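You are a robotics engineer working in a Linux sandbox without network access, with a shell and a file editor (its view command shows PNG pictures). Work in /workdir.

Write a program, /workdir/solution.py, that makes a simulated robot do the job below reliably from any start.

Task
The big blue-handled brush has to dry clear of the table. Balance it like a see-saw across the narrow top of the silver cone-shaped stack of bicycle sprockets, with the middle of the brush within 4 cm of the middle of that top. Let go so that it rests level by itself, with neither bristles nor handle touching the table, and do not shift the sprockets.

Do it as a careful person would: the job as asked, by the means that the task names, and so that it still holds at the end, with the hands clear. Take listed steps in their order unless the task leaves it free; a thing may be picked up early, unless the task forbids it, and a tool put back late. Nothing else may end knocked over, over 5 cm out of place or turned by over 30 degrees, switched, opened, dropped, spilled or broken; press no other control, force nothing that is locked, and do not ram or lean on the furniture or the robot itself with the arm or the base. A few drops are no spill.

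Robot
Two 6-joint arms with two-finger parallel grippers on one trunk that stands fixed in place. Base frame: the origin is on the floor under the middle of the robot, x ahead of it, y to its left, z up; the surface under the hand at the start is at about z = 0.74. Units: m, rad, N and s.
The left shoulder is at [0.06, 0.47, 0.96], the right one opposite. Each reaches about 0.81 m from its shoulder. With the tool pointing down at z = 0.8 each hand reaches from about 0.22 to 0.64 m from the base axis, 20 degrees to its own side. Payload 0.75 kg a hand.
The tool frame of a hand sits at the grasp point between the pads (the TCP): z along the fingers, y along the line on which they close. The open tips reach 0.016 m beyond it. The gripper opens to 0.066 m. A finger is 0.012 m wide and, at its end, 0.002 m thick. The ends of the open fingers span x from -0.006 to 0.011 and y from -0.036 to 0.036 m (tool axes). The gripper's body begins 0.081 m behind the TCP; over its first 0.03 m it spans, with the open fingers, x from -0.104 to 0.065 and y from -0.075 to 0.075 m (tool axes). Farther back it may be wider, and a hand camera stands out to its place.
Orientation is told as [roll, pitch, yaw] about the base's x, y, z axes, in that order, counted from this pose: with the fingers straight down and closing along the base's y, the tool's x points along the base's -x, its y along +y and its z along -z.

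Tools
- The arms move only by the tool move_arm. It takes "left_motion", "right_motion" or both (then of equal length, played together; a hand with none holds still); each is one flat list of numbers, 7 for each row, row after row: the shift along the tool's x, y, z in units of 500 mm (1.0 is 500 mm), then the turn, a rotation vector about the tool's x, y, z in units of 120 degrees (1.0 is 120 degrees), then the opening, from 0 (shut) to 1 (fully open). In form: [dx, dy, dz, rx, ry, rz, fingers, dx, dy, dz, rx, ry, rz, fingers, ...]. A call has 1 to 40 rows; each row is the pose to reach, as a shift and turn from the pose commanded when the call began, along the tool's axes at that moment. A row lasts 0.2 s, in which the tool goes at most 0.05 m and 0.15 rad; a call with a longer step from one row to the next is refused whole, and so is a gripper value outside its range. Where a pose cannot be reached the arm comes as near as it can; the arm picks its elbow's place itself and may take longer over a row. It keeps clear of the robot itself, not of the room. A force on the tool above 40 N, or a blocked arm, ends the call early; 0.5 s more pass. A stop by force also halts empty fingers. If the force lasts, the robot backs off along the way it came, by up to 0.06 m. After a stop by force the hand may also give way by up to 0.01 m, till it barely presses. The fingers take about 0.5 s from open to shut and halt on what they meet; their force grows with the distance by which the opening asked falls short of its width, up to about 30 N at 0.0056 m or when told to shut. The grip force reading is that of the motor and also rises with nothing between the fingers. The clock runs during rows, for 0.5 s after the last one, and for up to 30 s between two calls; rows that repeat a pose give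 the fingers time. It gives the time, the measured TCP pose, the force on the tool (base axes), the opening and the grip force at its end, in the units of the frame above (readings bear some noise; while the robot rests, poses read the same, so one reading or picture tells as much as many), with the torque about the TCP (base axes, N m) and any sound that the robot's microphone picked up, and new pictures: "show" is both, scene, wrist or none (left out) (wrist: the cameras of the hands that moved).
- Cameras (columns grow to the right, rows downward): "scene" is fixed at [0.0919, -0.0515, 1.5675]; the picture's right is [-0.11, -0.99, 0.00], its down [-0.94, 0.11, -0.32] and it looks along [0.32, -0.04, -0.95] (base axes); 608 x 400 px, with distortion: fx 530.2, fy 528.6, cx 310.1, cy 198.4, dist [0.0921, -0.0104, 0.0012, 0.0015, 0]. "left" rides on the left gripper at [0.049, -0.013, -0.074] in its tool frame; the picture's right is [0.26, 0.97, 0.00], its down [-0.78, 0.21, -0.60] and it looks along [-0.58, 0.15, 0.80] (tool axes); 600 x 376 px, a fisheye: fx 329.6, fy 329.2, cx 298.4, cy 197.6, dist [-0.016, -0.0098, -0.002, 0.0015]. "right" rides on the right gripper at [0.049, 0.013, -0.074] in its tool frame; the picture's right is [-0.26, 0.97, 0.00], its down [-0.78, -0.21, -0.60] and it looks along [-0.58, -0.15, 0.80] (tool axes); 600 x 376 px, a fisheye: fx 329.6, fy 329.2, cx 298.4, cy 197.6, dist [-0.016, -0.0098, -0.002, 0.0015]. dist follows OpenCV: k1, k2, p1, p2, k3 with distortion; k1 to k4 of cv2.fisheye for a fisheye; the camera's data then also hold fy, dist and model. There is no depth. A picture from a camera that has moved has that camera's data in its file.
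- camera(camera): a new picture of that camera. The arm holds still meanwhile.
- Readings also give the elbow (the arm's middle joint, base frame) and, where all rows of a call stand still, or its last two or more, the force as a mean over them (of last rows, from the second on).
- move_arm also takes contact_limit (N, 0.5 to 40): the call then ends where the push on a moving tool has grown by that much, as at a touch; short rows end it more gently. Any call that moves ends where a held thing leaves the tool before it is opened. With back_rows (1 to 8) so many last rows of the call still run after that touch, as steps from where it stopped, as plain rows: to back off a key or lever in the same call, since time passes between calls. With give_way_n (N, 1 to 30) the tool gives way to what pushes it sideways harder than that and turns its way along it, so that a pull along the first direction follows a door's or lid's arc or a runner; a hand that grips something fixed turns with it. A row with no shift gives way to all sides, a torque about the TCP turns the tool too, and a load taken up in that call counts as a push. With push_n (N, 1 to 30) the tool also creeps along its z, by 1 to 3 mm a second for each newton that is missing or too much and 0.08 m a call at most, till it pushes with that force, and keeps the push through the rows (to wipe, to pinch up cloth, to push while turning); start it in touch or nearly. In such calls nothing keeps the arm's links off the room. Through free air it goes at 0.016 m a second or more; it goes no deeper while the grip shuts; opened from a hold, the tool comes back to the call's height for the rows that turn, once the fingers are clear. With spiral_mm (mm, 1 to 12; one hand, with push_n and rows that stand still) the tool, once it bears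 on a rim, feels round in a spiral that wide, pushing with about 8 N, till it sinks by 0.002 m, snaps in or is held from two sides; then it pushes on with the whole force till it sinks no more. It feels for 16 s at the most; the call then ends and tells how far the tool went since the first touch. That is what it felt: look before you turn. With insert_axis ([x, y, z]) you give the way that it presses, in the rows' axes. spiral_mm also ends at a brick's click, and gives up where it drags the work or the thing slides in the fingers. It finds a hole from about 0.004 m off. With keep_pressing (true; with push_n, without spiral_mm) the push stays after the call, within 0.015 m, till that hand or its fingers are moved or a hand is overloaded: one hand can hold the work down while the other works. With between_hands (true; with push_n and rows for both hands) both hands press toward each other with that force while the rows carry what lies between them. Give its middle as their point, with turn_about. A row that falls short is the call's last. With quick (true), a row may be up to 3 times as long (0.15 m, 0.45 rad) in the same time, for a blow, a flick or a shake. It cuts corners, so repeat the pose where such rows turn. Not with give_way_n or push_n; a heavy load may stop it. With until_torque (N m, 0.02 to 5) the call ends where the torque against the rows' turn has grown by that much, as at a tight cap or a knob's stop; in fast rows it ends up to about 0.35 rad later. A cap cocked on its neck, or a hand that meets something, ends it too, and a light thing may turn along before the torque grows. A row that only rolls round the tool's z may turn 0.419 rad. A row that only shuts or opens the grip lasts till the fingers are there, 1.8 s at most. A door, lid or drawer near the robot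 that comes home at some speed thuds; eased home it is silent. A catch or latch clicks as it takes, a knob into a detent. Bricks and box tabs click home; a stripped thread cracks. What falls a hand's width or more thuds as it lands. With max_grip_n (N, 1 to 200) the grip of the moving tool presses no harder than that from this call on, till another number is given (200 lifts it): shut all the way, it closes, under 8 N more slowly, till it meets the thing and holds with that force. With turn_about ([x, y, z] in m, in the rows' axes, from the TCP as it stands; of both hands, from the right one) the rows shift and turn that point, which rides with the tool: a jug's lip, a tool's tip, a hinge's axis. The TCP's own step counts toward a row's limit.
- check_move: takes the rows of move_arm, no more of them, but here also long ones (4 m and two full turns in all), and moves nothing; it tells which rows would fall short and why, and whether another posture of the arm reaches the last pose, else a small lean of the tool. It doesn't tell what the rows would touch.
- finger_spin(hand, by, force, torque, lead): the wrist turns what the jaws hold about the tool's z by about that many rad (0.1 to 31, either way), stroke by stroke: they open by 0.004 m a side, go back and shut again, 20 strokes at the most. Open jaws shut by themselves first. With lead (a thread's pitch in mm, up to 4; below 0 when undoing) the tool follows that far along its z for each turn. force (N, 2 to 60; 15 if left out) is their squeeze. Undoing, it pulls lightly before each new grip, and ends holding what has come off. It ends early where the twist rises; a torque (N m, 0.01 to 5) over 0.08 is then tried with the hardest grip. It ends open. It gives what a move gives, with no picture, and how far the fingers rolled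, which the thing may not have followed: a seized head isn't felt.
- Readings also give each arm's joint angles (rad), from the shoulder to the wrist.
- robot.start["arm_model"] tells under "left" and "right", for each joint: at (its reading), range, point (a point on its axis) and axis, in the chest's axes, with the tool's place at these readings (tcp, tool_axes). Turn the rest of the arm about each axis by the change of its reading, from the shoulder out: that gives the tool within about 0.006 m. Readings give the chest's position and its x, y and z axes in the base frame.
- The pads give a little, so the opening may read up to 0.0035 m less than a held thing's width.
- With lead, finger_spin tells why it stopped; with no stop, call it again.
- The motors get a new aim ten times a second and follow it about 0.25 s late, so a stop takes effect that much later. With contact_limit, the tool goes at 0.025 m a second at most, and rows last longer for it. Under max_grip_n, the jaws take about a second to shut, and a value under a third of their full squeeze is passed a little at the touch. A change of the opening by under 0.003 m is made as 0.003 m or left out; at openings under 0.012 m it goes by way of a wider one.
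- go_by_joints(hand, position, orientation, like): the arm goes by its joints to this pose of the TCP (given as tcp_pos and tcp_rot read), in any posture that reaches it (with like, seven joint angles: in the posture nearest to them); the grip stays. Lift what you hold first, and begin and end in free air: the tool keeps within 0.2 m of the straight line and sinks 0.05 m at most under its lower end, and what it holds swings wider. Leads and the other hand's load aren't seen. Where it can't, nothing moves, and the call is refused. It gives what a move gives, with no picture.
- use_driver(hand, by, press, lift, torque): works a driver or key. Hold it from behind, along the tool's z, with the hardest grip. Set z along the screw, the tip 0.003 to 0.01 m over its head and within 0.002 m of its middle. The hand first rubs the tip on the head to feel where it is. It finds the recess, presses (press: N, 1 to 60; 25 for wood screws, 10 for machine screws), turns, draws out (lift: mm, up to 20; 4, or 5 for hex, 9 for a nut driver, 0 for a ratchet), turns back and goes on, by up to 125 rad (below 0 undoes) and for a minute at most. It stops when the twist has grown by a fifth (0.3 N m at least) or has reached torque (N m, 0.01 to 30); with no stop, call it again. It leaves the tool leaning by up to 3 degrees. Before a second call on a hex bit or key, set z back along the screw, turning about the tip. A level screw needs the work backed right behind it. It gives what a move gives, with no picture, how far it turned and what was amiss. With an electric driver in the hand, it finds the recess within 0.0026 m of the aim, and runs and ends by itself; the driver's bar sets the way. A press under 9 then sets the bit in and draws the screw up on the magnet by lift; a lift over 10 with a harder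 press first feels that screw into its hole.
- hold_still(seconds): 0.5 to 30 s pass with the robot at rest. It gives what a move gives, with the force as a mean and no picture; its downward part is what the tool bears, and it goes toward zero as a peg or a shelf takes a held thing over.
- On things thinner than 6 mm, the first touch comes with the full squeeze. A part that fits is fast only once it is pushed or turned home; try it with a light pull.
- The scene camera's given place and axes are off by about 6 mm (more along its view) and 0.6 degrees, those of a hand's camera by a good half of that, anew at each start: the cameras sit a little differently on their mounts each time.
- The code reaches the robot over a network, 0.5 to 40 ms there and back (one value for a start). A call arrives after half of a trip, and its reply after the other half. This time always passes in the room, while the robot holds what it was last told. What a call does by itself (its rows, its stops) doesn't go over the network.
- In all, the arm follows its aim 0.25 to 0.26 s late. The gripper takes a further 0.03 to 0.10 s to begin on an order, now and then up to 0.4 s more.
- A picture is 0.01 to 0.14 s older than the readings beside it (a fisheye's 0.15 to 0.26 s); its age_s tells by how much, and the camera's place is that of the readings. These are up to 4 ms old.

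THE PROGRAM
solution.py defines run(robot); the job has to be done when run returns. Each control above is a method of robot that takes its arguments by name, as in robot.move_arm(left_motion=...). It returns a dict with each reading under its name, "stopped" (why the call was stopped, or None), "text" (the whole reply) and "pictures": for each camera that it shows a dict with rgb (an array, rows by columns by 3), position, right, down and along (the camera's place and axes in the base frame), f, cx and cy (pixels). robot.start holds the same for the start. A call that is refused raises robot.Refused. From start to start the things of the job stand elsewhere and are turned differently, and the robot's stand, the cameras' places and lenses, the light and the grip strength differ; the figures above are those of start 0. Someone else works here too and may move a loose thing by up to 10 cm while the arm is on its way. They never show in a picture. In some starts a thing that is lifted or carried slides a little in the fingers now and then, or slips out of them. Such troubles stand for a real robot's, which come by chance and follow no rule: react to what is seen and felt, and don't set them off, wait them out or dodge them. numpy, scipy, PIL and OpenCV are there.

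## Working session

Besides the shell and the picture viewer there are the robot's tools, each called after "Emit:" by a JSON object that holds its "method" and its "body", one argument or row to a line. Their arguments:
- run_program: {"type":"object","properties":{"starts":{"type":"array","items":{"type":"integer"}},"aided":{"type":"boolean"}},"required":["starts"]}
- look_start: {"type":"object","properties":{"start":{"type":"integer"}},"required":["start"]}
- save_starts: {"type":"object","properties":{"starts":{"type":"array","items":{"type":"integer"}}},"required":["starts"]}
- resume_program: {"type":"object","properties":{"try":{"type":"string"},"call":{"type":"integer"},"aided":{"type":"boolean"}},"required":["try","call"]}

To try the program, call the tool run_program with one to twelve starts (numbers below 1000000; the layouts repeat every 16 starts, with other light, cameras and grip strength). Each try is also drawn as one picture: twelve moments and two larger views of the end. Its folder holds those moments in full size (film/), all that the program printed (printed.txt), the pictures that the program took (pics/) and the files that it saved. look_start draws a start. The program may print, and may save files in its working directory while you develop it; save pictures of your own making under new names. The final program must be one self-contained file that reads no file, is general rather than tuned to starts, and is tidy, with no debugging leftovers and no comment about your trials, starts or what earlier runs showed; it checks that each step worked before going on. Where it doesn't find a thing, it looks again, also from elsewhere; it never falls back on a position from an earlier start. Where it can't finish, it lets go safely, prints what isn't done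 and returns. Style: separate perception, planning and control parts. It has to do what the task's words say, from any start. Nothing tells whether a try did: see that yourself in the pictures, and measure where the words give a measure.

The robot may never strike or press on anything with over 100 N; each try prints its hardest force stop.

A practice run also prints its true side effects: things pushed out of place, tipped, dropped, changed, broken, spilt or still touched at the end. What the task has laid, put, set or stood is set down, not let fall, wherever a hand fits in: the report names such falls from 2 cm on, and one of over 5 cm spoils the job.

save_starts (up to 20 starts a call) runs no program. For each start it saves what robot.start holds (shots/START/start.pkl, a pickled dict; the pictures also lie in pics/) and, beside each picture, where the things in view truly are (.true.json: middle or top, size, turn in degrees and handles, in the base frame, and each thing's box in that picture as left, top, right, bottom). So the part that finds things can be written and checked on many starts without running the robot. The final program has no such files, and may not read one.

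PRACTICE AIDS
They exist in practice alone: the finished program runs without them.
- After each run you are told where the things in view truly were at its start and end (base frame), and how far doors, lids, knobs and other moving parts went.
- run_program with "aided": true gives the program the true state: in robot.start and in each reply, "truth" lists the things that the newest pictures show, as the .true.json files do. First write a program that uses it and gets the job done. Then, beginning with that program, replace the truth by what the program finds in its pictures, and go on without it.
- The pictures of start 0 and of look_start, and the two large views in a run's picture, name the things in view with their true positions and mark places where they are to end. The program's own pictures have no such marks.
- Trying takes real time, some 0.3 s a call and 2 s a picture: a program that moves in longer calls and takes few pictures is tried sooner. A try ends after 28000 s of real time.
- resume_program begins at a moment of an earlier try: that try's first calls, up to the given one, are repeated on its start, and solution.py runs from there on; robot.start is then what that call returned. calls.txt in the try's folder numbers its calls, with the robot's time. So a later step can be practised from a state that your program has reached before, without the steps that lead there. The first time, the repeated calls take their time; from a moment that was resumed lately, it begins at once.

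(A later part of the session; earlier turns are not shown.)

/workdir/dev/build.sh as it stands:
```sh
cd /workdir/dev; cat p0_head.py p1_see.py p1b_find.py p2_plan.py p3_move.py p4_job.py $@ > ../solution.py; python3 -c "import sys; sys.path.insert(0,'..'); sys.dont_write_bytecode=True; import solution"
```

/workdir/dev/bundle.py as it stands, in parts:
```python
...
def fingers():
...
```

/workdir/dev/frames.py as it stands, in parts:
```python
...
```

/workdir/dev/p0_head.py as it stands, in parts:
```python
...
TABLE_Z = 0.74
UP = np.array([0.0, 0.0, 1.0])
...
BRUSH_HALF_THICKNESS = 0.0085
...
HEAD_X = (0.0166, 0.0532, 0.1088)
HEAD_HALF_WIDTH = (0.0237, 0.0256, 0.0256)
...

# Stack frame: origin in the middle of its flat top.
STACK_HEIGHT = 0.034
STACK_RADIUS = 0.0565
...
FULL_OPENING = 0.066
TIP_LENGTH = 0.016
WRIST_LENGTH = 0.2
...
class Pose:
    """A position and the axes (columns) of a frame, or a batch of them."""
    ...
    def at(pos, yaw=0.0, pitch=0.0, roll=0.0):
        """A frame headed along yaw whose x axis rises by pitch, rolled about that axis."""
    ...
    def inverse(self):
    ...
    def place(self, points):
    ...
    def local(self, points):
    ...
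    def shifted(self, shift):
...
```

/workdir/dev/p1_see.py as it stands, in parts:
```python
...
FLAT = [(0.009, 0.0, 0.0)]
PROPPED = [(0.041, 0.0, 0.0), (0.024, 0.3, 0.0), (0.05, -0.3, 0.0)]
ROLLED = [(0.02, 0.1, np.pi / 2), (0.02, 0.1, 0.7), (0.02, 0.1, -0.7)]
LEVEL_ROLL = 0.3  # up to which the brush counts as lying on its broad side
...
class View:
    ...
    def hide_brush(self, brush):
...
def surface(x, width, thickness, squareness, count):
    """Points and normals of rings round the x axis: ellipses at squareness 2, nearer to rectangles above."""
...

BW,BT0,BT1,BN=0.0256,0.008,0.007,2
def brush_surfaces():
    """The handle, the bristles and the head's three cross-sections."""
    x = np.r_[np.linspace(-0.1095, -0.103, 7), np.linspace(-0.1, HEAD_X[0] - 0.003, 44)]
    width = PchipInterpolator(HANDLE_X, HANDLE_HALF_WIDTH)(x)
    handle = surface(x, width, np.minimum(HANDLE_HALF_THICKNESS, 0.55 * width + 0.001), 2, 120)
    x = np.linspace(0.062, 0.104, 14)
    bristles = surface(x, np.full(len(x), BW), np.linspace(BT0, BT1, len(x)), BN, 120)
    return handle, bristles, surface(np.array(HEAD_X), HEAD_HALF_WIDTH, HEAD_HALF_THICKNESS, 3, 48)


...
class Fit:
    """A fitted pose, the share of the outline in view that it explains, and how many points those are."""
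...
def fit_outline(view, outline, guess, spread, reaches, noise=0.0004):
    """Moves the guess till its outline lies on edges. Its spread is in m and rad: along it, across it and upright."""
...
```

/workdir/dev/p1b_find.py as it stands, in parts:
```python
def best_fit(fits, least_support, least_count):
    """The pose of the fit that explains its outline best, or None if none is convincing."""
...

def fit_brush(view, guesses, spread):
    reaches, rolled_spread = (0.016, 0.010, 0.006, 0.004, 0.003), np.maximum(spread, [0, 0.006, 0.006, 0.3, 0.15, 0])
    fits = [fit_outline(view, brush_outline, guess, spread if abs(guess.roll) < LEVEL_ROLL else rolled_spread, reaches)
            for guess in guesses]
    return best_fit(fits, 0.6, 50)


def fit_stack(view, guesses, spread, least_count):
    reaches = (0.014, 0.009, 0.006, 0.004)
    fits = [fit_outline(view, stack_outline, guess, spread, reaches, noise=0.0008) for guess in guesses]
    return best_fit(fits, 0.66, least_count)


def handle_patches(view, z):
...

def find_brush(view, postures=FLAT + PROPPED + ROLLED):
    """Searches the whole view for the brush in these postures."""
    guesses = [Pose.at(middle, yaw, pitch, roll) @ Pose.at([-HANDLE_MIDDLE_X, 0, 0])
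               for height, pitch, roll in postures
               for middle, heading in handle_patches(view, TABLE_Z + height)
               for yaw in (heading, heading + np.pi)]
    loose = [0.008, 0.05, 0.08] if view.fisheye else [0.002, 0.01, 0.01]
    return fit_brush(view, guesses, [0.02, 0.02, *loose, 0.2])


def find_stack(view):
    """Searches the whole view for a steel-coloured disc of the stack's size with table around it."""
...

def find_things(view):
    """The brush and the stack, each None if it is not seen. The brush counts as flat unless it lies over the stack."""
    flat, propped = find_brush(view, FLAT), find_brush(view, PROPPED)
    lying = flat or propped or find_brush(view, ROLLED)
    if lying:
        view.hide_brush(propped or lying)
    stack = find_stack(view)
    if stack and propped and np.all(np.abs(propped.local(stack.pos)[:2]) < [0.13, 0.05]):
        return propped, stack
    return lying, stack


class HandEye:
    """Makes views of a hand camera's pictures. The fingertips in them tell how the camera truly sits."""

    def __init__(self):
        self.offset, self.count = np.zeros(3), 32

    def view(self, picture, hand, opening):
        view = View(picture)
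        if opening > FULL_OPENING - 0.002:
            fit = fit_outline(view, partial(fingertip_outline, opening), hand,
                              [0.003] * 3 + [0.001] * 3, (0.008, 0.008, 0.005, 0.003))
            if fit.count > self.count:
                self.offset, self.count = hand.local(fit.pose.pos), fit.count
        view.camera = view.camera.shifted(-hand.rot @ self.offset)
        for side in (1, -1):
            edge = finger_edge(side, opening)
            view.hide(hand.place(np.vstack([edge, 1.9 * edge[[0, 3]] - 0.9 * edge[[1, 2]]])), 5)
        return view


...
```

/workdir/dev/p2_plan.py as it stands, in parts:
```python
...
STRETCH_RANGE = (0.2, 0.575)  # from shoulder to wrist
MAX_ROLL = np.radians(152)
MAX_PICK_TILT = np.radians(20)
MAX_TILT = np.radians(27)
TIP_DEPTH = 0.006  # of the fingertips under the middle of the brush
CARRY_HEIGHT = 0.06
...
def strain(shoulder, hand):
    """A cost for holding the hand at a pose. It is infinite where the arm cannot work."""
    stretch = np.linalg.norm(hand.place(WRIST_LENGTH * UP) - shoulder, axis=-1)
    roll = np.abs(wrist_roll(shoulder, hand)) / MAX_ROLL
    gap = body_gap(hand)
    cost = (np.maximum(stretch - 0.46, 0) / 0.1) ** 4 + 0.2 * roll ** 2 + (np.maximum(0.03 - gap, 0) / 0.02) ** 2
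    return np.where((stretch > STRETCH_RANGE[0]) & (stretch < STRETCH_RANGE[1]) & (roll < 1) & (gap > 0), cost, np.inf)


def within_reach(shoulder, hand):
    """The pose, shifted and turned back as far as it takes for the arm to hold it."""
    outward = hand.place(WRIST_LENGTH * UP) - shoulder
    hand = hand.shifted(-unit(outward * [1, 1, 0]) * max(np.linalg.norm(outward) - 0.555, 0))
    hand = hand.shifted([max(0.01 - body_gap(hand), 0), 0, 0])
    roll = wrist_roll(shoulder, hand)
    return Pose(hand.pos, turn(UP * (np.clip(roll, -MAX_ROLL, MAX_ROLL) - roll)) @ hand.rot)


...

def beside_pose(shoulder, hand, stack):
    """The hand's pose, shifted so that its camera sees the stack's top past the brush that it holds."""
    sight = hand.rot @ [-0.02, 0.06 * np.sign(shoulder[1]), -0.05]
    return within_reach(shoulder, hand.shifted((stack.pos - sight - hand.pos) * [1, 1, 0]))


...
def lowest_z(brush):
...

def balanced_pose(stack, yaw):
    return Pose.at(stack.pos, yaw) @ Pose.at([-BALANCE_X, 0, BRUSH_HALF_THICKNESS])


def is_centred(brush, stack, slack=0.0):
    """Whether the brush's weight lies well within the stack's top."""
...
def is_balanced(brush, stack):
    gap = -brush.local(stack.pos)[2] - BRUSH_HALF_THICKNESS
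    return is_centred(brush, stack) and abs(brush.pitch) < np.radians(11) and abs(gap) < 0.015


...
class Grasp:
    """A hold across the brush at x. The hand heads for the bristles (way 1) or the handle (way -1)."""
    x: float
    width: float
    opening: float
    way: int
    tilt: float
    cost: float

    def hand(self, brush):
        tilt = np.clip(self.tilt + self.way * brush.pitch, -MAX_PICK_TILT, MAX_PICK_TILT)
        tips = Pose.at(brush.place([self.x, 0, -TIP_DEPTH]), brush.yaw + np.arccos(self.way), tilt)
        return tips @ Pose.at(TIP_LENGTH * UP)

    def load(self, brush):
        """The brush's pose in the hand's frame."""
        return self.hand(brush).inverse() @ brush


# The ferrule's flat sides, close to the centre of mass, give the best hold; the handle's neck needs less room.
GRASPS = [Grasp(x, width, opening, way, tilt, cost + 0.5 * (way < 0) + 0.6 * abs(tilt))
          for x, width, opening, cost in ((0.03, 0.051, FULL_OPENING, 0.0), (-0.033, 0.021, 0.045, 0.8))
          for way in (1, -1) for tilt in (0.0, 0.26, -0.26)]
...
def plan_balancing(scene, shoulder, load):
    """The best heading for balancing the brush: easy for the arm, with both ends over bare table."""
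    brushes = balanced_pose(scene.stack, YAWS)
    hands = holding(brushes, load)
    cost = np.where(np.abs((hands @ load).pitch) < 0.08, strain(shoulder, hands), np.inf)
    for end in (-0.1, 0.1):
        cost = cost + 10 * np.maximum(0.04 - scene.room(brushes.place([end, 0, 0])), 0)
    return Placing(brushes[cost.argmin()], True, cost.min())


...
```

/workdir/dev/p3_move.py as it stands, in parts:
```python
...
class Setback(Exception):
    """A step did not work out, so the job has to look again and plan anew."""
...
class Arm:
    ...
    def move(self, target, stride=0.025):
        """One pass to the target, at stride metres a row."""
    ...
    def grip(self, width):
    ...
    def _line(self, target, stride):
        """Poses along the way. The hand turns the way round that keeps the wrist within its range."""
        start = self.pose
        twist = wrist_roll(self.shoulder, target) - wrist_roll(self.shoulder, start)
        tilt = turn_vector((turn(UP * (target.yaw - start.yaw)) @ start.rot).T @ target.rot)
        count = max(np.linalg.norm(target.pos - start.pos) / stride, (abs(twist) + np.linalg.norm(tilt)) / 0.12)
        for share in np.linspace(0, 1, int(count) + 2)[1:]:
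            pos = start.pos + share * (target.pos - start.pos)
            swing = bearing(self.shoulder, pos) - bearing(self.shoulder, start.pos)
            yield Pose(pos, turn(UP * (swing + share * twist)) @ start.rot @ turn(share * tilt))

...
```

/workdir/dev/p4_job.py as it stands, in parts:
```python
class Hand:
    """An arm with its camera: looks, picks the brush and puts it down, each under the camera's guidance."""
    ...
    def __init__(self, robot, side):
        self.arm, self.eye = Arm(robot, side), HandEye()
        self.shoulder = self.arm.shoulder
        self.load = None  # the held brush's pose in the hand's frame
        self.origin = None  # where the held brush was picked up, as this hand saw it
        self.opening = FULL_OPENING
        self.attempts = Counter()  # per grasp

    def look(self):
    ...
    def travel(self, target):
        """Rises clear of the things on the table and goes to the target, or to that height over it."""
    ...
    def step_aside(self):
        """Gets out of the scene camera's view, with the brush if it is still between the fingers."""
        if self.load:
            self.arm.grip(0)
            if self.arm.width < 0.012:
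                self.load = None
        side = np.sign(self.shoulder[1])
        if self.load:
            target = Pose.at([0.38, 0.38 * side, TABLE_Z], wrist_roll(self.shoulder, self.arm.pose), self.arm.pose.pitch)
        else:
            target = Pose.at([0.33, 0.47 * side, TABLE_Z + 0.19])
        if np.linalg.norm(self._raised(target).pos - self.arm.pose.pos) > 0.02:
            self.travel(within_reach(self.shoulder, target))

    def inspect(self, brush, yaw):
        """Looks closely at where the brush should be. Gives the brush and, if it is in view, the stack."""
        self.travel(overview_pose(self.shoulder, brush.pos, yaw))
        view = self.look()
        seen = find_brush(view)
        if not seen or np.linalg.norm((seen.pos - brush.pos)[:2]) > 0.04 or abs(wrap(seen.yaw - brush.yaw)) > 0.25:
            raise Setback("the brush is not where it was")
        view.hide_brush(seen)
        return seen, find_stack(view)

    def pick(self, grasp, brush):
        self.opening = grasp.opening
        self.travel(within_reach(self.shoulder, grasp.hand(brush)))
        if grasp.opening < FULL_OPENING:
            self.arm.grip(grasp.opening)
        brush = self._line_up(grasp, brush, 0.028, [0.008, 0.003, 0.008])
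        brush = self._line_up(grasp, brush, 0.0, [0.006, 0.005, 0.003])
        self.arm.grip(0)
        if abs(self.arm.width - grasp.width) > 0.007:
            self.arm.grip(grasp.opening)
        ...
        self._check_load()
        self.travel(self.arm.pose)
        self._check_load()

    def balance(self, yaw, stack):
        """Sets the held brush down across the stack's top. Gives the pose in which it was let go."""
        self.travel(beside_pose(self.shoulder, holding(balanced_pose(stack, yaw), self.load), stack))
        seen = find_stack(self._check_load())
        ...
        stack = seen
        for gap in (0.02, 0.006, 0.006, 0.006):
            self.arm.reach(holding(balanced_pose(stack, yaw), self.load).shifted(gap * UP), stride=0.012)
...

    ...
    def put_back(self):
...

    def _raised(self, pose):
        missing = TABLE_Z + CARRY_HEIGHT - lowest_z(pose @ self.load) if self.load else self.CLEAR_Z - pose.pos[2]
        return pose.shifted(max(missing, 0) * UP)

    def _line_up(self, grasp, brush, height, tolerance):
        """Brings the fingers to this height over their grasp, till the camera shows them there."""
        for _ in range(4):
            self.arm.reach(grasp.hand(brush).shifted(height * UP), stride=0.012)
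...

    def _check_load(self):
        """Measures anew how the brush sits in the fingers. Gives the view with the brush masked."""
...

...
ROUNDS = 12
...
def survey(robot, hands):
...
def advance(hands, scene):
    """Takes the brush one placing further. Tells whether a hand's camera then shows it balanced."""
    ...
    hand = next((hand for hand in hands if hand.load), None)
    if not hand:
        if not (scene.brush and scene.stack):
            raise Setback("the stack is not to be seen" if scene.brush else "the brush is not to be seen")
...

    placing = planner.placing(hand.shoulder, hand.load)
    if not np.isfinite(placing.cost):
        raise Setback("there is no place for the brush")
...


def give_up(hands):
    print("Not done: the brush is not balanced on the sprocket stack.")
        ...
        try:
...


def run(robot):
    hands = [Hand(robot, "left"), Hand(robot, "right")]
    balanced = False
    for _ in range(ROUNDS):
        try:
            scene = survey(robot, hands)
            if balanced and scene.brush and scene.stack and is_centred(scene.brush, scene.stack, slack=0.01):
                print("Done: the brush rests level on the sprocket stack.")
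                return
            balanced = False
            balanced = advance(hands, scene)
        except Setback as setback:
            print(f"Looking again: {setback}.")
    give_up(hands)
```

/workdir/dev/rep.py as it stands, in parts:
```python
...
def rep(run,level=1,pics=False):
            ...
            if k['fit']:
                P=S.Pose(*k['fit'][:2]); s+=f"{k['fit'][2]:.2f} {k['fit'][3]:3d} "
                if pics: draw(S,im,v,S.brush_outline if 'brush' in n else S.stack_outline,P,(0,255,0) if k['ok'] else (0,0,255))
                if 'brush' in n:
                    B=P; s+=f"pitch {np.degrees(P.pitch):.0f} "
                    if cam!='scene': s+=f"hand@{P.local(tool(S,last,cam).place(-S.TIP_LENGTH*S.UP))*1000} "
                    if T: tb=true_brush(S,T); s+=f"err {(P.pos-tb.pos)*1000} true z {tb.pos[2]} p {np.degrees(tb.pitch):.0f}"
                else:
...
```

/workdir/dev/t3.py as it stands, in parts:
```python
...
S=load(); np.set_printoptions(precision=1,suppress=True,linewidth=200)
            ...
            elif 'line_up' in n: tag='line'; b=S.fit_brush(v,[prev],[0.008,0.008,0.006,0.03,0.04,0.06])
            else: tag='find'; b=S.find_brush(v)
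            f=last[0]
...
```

```bash
cd /workdir/dev; cat > ed.py <<'E'
def sub(f,a,b,n=1):
    s=open(f).read(); assert s.count(a)>=1,(f,a); open(f,'w').write(s.replace(a,b))
def between(f,a,b,new):
    s=open(f).read(); i=s.index(a); j=s.index(b,i); open(f,'w').write(s[:i]+new+s[j:])
E
python3 - <<'E'
from ed import *
sub('p1_see.py','BW,BT0,BT1,BN=0.0256,0.008,0.007,2\n','')
sub('p1_see.py','surface(x, np.full(len(x), BW), np.linspace(BT0, BT1, len(x)), BN, 120)','surface(x, HEAD_HALF_WIDTH[-1], BRISTLE_HALF_THICKNESS, 3, 120)')
sub('p0_head.py','\n# Stack frame','BRISTLE_HALF_THICKNESS = 0.0076\n\n# Stack frame')
between('p1b_find.py','def fit_brush','def fit_stack','''def fit_brush(view, guesses, spread):
    """The best fit, turned upper side up. Rolled guesses get more freedom, so they have to explain more."""
    fits = []
    for guess in guesses:
        rolled = abs(guess.roll) > LEVEL_ROLL
        freedom = np.maximum(spread, rolled * np.array([0, 0, 0.005, 0.25, 0.12, 0]))
        fit = fit_outline(view, brush_outline, guess, freedom, (0.016, 0.010, 0.006, 0.004, 0.003))
        upright = fit.pose @ Pose.at(np.zeros(3), roll=np.pi * (fit.pose.rot[2, 2] < 0))
        fits.append(Fit(upright, fit.support, fit.count * (0.8 if rolled else 1.0)))
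    return best_fit(fits, 0.6, 45)


''')
between('p1b_find.py','def find_things','class HandEye','''def find_things(view):
    """The brush and the stack, each None if it is not seen. The brush counts as raised only if it lies over the stack."""
    lying, propped = find_brush(view, FLAT + ROLLED), find_brush(view, PROPPED)
    if propped or lying:
        view.hide_brush(propped or lying)
    stack = find_stack(view)
    if stack and propped and np.all(np.abs(propped.local(stack.pos)[:2]) < [0.13, 0.05]):
        return propped, stack
    return lying or propped, stack


''')
between('p2_plan.py','def beside_pose','def balanced_pose','''def beside_poses(shoulder, hand, stack):
    """The hand's pose, shifted in several ways so that its camera sees the stack past the brush that it holds."""
    poses = [hand.shifted((stack.pos - hand.place([-0.02, side * np.sign(shoulder[1]), -0.05])) * [1, 1, 0])
             for side in (0.06, -0.065, 0.08, -0.085)]
    poses.sort(key=lambda pose: not np.isfinite(strain(shoulder, pose)))
    return [within_reach(shoulder, pose) for pose in poses]


def depth(brush):
    """How far the brush reaches down from its middle."""
    return np.abs(brush.rot[..., 2, :]) @ [HEAD_X[-1], HEAD_HALF_WIDTH[-1], BRUSH_HALF_THICKNESS]


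def holding(brush, load):
    """The hand's pose that brings its load to this pose, as nearly as the hand may lean."""
    hand = brush @ load.inverse()
    hand = Pose.at(hand.pos, hand.yaw, np.clip(hand.pitch, -MAX_TILT, MAX_TILT), np.clip(hand.roll, -MAX_TILT, MAX_TILT))
    held = hand @ load
    return hand.shifted(brush.pos - held.pos + np.multiply.outer(depth(held) - depth(brush), UP))


def is_level(brush, tolerance):
    return (np.abs(brush.pitch) < tolerance) & (np.abs(brush.roll) < LEVEL_ROLL)


''')
sub('p2_plan.py','abs(brush.pitch) < np.radians(11) and','is_level(brush, np.radians(11)) and')
sub('p2_plan.py','np.abs((hands @ load).pitch) < 0.08','is_level(hands @ load, 0.08) & (abs(load.roll) < LEVEL_ROLL)')
sub('p2_plan.py','brush.place([self.x, 0, -TIP_DEPTH])','brush.place([self.x, 0, 0]) - TIP_DEPTH * UP')
sub('p2_plan.py','    width: float\n','')
sub('p2_plan.py','Grasp(x, width, opening,','Grasp(x, opening,')
sub('p2_plan.py','for x, width, opening, cost in ((0.03, 0.051, FULL_OPENING, 0.0), (-0.033, 0.021, 0.045, 0.8))','for x, opening, cost in ((0.03, FULL_OPENING, 0.0), (-0.033, 0.045, 0.8), (-0.07, 0.05, 3.0))')
sub('p2_plan.py',"the handle's neck needs less room","the handle needs less room")
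sub('p2_plan.py','MAX_ROLL','MAX_TWIST'); sub('p2_plan.py','wrist_roll','wrist_twist'); sub('p3_move.py','wrist_roll','wrist_twist'); sub('p4_job.py','wrist_roll','wrist_twist')
sub('p2_plan.py','    roll = np.abs(wrist','    twist = np.abs(wrist'); sub('p2_plan.py','0.2 * roll **','0.2 * twist **'); sub('p2_plan.py','(roll < 1)','(twist < 1)')
sub('p2_plan.py','    roll = wrist','    twist = wrist'); sub('p2_plan.py','np.clip(roll, -MAX_TWIST, MAX_TWIST) - roll','np.clip(twist, -MAX_TWIST, MAX_TWIST) - twist')

sub('p4_job.py','lowest_z(pose @ self.load) if self.load else self.CLEAR_Z - pose.pos[2]','XX')
between('p4_job.py','    def _raised','    def _line_up','''    def _raised(self, pose):
        if not self.load:
            return pose.shifted(max(self.CLEAR_Z - pose.pos[2], 0) * UP)
        brush = pose @ self.load
        return pose.shifted(max(TABLE_Z + CARRY_HEIGHT + depth(brush) - brush.pos[2], 0) * UP)

''')
between('p4_job.py','''        self.arm.grip(0)
        if abs''','''        self.travel(self.arm.pose)''','''        self.arm.grip(0)
        self.load, self.origin = self.arm.pose.inverse() @ brush, brush
        try:
            self._check_load()
        except Setback:
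            self._open()
            raise
''')
between('p4_job.py','''        self.travel(beside_pose''','''        for gap in''','''        stack = self._find_stack(holding(balanced_pose(stack, yaw), self.load), stack)
''')
between('p4_job.py','    def _check_load','# =====','''    def _find_stack(self, hand, stack):
        """Looks past the held brush at where the stack should be."""
        for pose in beside_poses(self.shoulder, hand, stack):
            self.travel(pose)
            seen = find_stack(self._check_load())
            if seen and np.linalg.norm(seen.pos - stack.pos) < 0.04:
                return seen
        raise Setback("the stack is not where it was")

    def _check_load(self):
        """Measures anew how the brush sits in the fingers. Gives the view with the brush masked."""
        view, hand = self.look(), self.arm.pose
        slid = [Pose.at([shift, 0, 0], 0, pitch) @ self.load for shift, pitch in product((0, -0.02, 0.02), (0, -0.25, 0.25))]
        rolled = [self.load @ Pose.at(np.zeros(3), roll=roll) for roll in (0.8, -0.8, np.pi / 2)]
        brush = fit_brush(view, [hand @ load for load in slid + rolled], [0.01, 0.004, 0.004, 0.02, 0.08, 0.06])
        if self.arm.width < LEAST_WIDTH or not brush:
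            raise Setback("the brush does not sit in the fingers")
        self.load = hand.inverse() @ brush
        view.hide_brush(brush)
        return view

    def _let_go(self, brush):
        """Lowers the brush till it bears lightly at this pose and releases it. Gives the pose that it then had."""
        self.arm.move(holding(brush, self.load).shifted(-0.003 * UP), stride=0.004)
        brush = self.arm.pose @ self.load
        self._open()
        return brush

    def _open(self):
        self.load = None
        self.arm.grip(max(self.opening, self.arm.width + 0.02))
        self.arm.move(self.arm.pose @ Pose.at(0.035 * UP), stride=0.008)


''')
sub('p4_job.py','self.arm.width < 0.012','self.arm.width < LEAST_WIDTH')
sub('p0_head.py','TIP_LENGTH =','LEAST_WIDTH = 0.006  # of the fingers with any part of the brush between them\nTIP_LENGTH =')
between('p4_job.py','def run(robot)','    give_up(hands)','''def run(robot):
    hands = [Hand(robot, "left"), Hand(robot, "right")]
    balanced, setbacks_with_load = False, 0
    for _ in range(ROUNDS):
        try:
            scene = survey(robot, hands)
            if balanced and scene.brush and scene.stack and is_centred(scene.brush, scene.stack, slack=0.01):
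                print("Done: the brush rests level on the sprocket stack.")
                return
            balanced = False
            balanced = advance(hands, scene)
        except Setback as setback:
            print(f"Looking again: {setback}.")
''')
sub('p4_job.py','balanced, setbacks_with_load = False, 0','balanced = False')
sub('p4_job.py','''    if not hand:
        if not (scene''','''    if hand and hand.tries >= 2:
        hand.put_back()
        return False
    if not hand:
        if not (scene''')
sub('p4_job.py','''    placing = planner.placing(hand.shoulder, hand.load)
''','''    hand.tries += 1
    placing = planner.placing(hand.shoulder, hand.load)
''')
sub('p4_job.py','''        self.attempts = Counter()  # per grasp
''','''        self.attempts = Counter()  # how often each grasp was chosen
        self.tries = 0  # to place the brush that is held now
''')
sub('p4_job.py','''        self.opening = grasp.opening
''','''        self.opening, self.tries = grasp.opening, 0
''')
sub('rep.py','''s+=f"pitch {np.degrees(P.pitch):.0f} "''','''s+=f"p {np.degrees(P.pitch):.0f} r {np.degrees(P.roll):.0f} "''')
sub('rep.py','''p {np.degrees(tb.pitch):.0f}"''','''p {np.degrees(tb.pitch):.0f} t {T['degreasing brush']['tilt']}"''')
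sub('rep.py',"{k['fit'][3]:3d}","{int(k['fit'][3]):3d}")
E
python3 t3.py '00[89]_*' '012_start[14]*' ; python3 t3.py 012_start23 | tail -40 | cut -c1-100 | head -16; python3 t2.py | head -8
```

```text
008_start20 9 line False 0.0 0.0 [-30.6 -42.1   3. ] -3
009_start10 31 line False 0.23 23.0 [ 1.1 55.6 18.8] 4
009_start13 34 line False 0.03 3.0 [38.5 49.9 18.7] 2
009_start24 9 line False 0.22 31.0 [-49.2  47.1  23.2] 4
/009_start3 8 line False 0.0 0.0 [ -6.2 -98.6   5.4] 2
/009_start9 9 line False 0.2 30.0 [55.7 47.   3.8] -3
/012_start1 28 find False 0.44 27.0 [ 37.4 -60.5  -4.5] 14
012_start14 68 line False 0.11 14.0 [-1.3 94.8  6.4] 1
/012_start4 9 line False 0.0 0.0 [ 11.9 -60.4   7.5] -3
find 69 [43.5 97.  98.8] [ 27. 129. 162.] [ 5.3 -0.7 -0.4 -7.9 -0.5] [1.5 1.9 0.9 6.  8.5]
line 130 [ 0.  22.4 94.6] [ 0.  30.4 87.5] [ 4.2 -0.2 -0.9 -3.9  0.2] [2.1 1.8 1.7 4.2 6.3]
load 106 [80.3 89.6 97.7] [49.  65.5 86. ] [ 4.1 -0.7 -0.2 -3.1  1.3] [3.1 2.1 1.5 4.  4.4]
012_start23 149 find False 0.69 40.0 [-6.   9.7  0.5] 1
012_start23 153 find False 0.53 45.0 [9.8 7.9 8.7] -27
012_start23 155 find True 0.79 71.2 [ 2.1 17.1  2.1] -1
012_start23 157 find None
012_start23 160 find False 0.23 32.0 [-26.7 -23.7   9.9] 17
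012_start23 162 find False 0.13 15.0 [11.2 16.6 13.9] 12
012_start23 164 find None
012_start23 168 find None
012_start23 172 find False 0.73 41.6 [-5.5  9.2 -0.5] 2
012_start23 176 find False 0.58 49.0 [5.5 8.5 8.2] -27
012_start23 180 find None
012_start23 183 find False 0.22 30.0 [-25.7 -23.9  10.1] 18
012_start23 185 find False 0.47 46.0 [-8.8 -5.7  7.4] -31
012_start23 187 find None
012_start23 191 find None
012_start23 195 find False 0.77 44.0 [-5.7  8.9 -1.7] 2
start11 R 0.03 1 -0.26 0.27 True 0.28 [0.381 0.017] -150 1.72
start11 R 0.03 -1 0.26 0.66 True 0.47 [0.379 0.019] -120 1.76
start15 R 0.03 1 0.26 0.26 True 0.1 [ 0.371 -0.03 ] 60 1.8
start15 R -0.033 1 0.0 0.83 True 0.08 [ 0.368 -0.028] 30 1.79
start17 R 0.03 1 -0.26 0.19 True 1.34 [0.383 0.075] -150 1.77
start20 R 0.03 1 0.0 0.05 False 2.16 [0.32 0.  ] -80 1.82
start21 R 0.03 1 0.0 0.0 False 1.87 [0.335 0.025] -40 1.81
start22 L 0.03 1 0.0 1.76 True 0.02 [0.408 0.202] -50 1.81
```

```bash
cd /workdir/dev; sed -i 's/best_fit(fits, 0.6, 45)/best_fit(fits, 0.6, 35)/' p1b_find.py; python3 rep.py 2 012_start1 | tail -22 | cut -c1-150; python3 frames.py 012_start1:28,32 >/dev/null
```

```text
20   advance/balance/reach/_mv/move 28.0 [-1.   2.1  3. ] z 0.802 F [2.0, 4.3, 4.1] w 0.0499
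21   advance/balance/reach/_mv/move 28.7 [ 0.1 -0.2 -0.5] z 0.7985 F [3.3, 5.1, 4.4] w 0.0499
 22 balance/_check_load    brush ok 0.99  91 p -1 r -0 hand@[30.2 -0.7 -6.6] err [-0.3  3.1  4. ] true z 0.786 p -1 t 2
 22 balance/_check_load    stack ok 1.00  25 rel [  5.7  -0.7 -13.2] z 0.777 true [  4.2  -0.9 -11.9]
23   advance/balance/_let_go/_mv/move 30.7 [1.6 0.2 4.1] z 0.795 F [-13.9, -22.3, 6.6] w 0.0499
24   advance/balance/_let_go/grip 33.0 [1.6 0.7 4.1] z 0.795 F [4.0, 7.0, 0.0] w 0.0659
25   advance/balance/_let_go/_mv/move 34.5 [-0.7 -0.7 -6.1] z 0.8239 F [-0.8, -2.3, -7.8] w 0.0659
26   advance/inspect/travel/_mv/move 35.5 [-0.2 -0.2  0.8] z 0.8408 F [-0.8, -2.1, -8.4] w 0.0659
27   advance/inspect/travel/_mv/move 36.6 [0.3 1.9 1.2] z 0.9094 F [13.4, 22.7, -0.6] w 0.0659
 28 inspect                brush NO 0.49  25 p -18 r -5 hand@[-114.6   50.4   90.8] err [-4.9 63.7 -4.7] true z 0.782 p 4 t 2
29   survey/step_aside/travel/_mv/move 42.0 [ -0.1 104.7  -3.8] z 0.9262 F [13.1, 5.3, 0.2] w 0.0659
30   survey/step_aside/travel/_mv/move 43.5 [-0.3  0.4  0.9] z 0.9309 F [13.8, 0.3, 0.0] w 0.0659
 31 survey                 brush ok 0.65 102 p -0 r 0 err [  9.8  -7.8 -32.7] true z 0.782 p 4 t 2
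 31 survey                 brush ok 0.84 144 p 17 r 2 err [ 1.6 -8.5 -4. ] true z 0.782 p 4 t 2
 31 survey                 stack ok 1.00  53 rel [ 2.  -4.  -4.3] z 0.774 true [ 4.5 -1.9 -8.3]
32   advance/inspect/travel/_mv/move 49.1 [-1.   2.6 -0.8] z 0.8989 F [-13.5, 15.5, -1.9] w 0.0659
 33 inspect                brush ok 1.00 172 p 3 r 1 hand@[-47.7   4.3  98.2] err [-0.4 -2.7  5.3] true z 0.782 p 4 t 2
 33 inspect                stack ok 0.94  51 rel [ 6.9 -0.8 -9.1] z 0.778 true [ 4.5 -1.9 -8.3]
34   survey/step_aside/travel/_mv/move 54.1 [ 3.3 -0.5  1.5] z 0.9315 F [15.7, -1.6, 0.3] w 0.0659
 35 survey                 brush ok 0.65 102 p -0 r 0 err [  9.8  -7.8 -32.7] true z 0.782 p 4 t 2
 35 survey                 brush ok 0.84 144 p 17 r 2 err [ 1.6 -8.5 -4. ] true z 0.782 p 4 t 2
 35 survey                 stack ok 1.00  54 rel [ 1.9 -3.9 -4.2] z 0.774 true [ 4.5 -1.9 -8.3]Traceback (most recent call last):
  File "/workdir/dev/frames.py", line 12, in <module>
    frames([(a.split(':')[0],list(map(int,a.split(':')[1].split(',')))) for a in sys.argv[1:]])
    ~~~~~~^^^^^^^^^^^^^^^^^^^^^^^^^^^^^^^^^^^^^^^^^^^^^^^^^^^^^^^^^^^^^^^^^^^^^^^^^^^^^^^^^^^^^
  File "/workdir/dev/frames.py", line 9, in frames
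    out+=[keep[idx.index(c)] for c in calls]
               ~~~~~~~~~^^^
ValueError: 32 is not in list
```

```bash
cd /workdir/dev; python3 frames.py 012_start1:28,31,33 >/dev/null
```

```text
(no output)
```

View /workdir/pics/m.png

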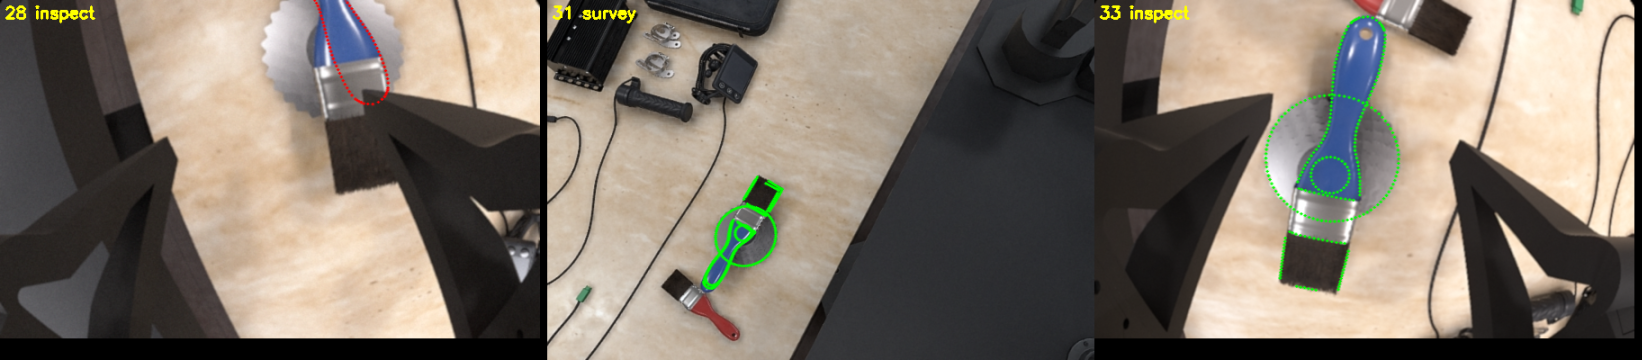

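```bash
cd /workdir/dev; python3 - <<'E'
from ed import *
sub('p1b_find.py','''def find_brush(view, postures=FLAT + PROPPED + ROLLED):
    """Searches the whole view for the brush in these postures."""''','''def find_brush(view, postures, expected=()):
    """Searches the whole view for the brush in these postures, and at the poses where it is expected."""''')
sub('p1b_find.py','fit_brush(view, guesses, [0.02, 0.02, *loose','fit_brush(view, [*guesses, *expected], [0.02, 0.02, *loose')
sub('p4_job.py','seen = find_brush(view)','seen = find_brush(view, FLAT + PROPPED + ROLLED, [brush])')
sub('t3.py','S.find_brush(v)','S.find_brush(v,S.FLAT+S.PROPPED+S.ROLLED)')
sub('t1.py','S.find_brush(v)','S.find_brush(v,S.FLAT+S.PROPPED+S.ROLLED)')
E
cat > drop.py <<'E'

_balance=Hand.balance; DROPS=[1]
def _bal(s,yaw,stack):
    if not DROPS: return _balance(s,yaw,stack)
    DROPS.pop(); rng=np.random.default_rng(int(abs(PROXY.start['pictures']['scene']['f'])*1000))
    stack=s._find_stack(holding(balanced_pose(stack,yaw),s.load),stack)
    off=[rng.uniform(-0.07,0.07),rng.choice([-1,1])*rng.uniform(0.015,0.055),0]
    s.travel(within_reach(s.shoulder,holding(balanced_pose(stack,yaw)@Pose.at(off),s.load)))
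    s.load=None; s.arm.grip(FULL_OPENING); raise Setback(f'test drop {np.round(off,3)}')
Hand.balance=_bal
E
bash build.sh proxy.py drop.py
```

```text
(no output)
```

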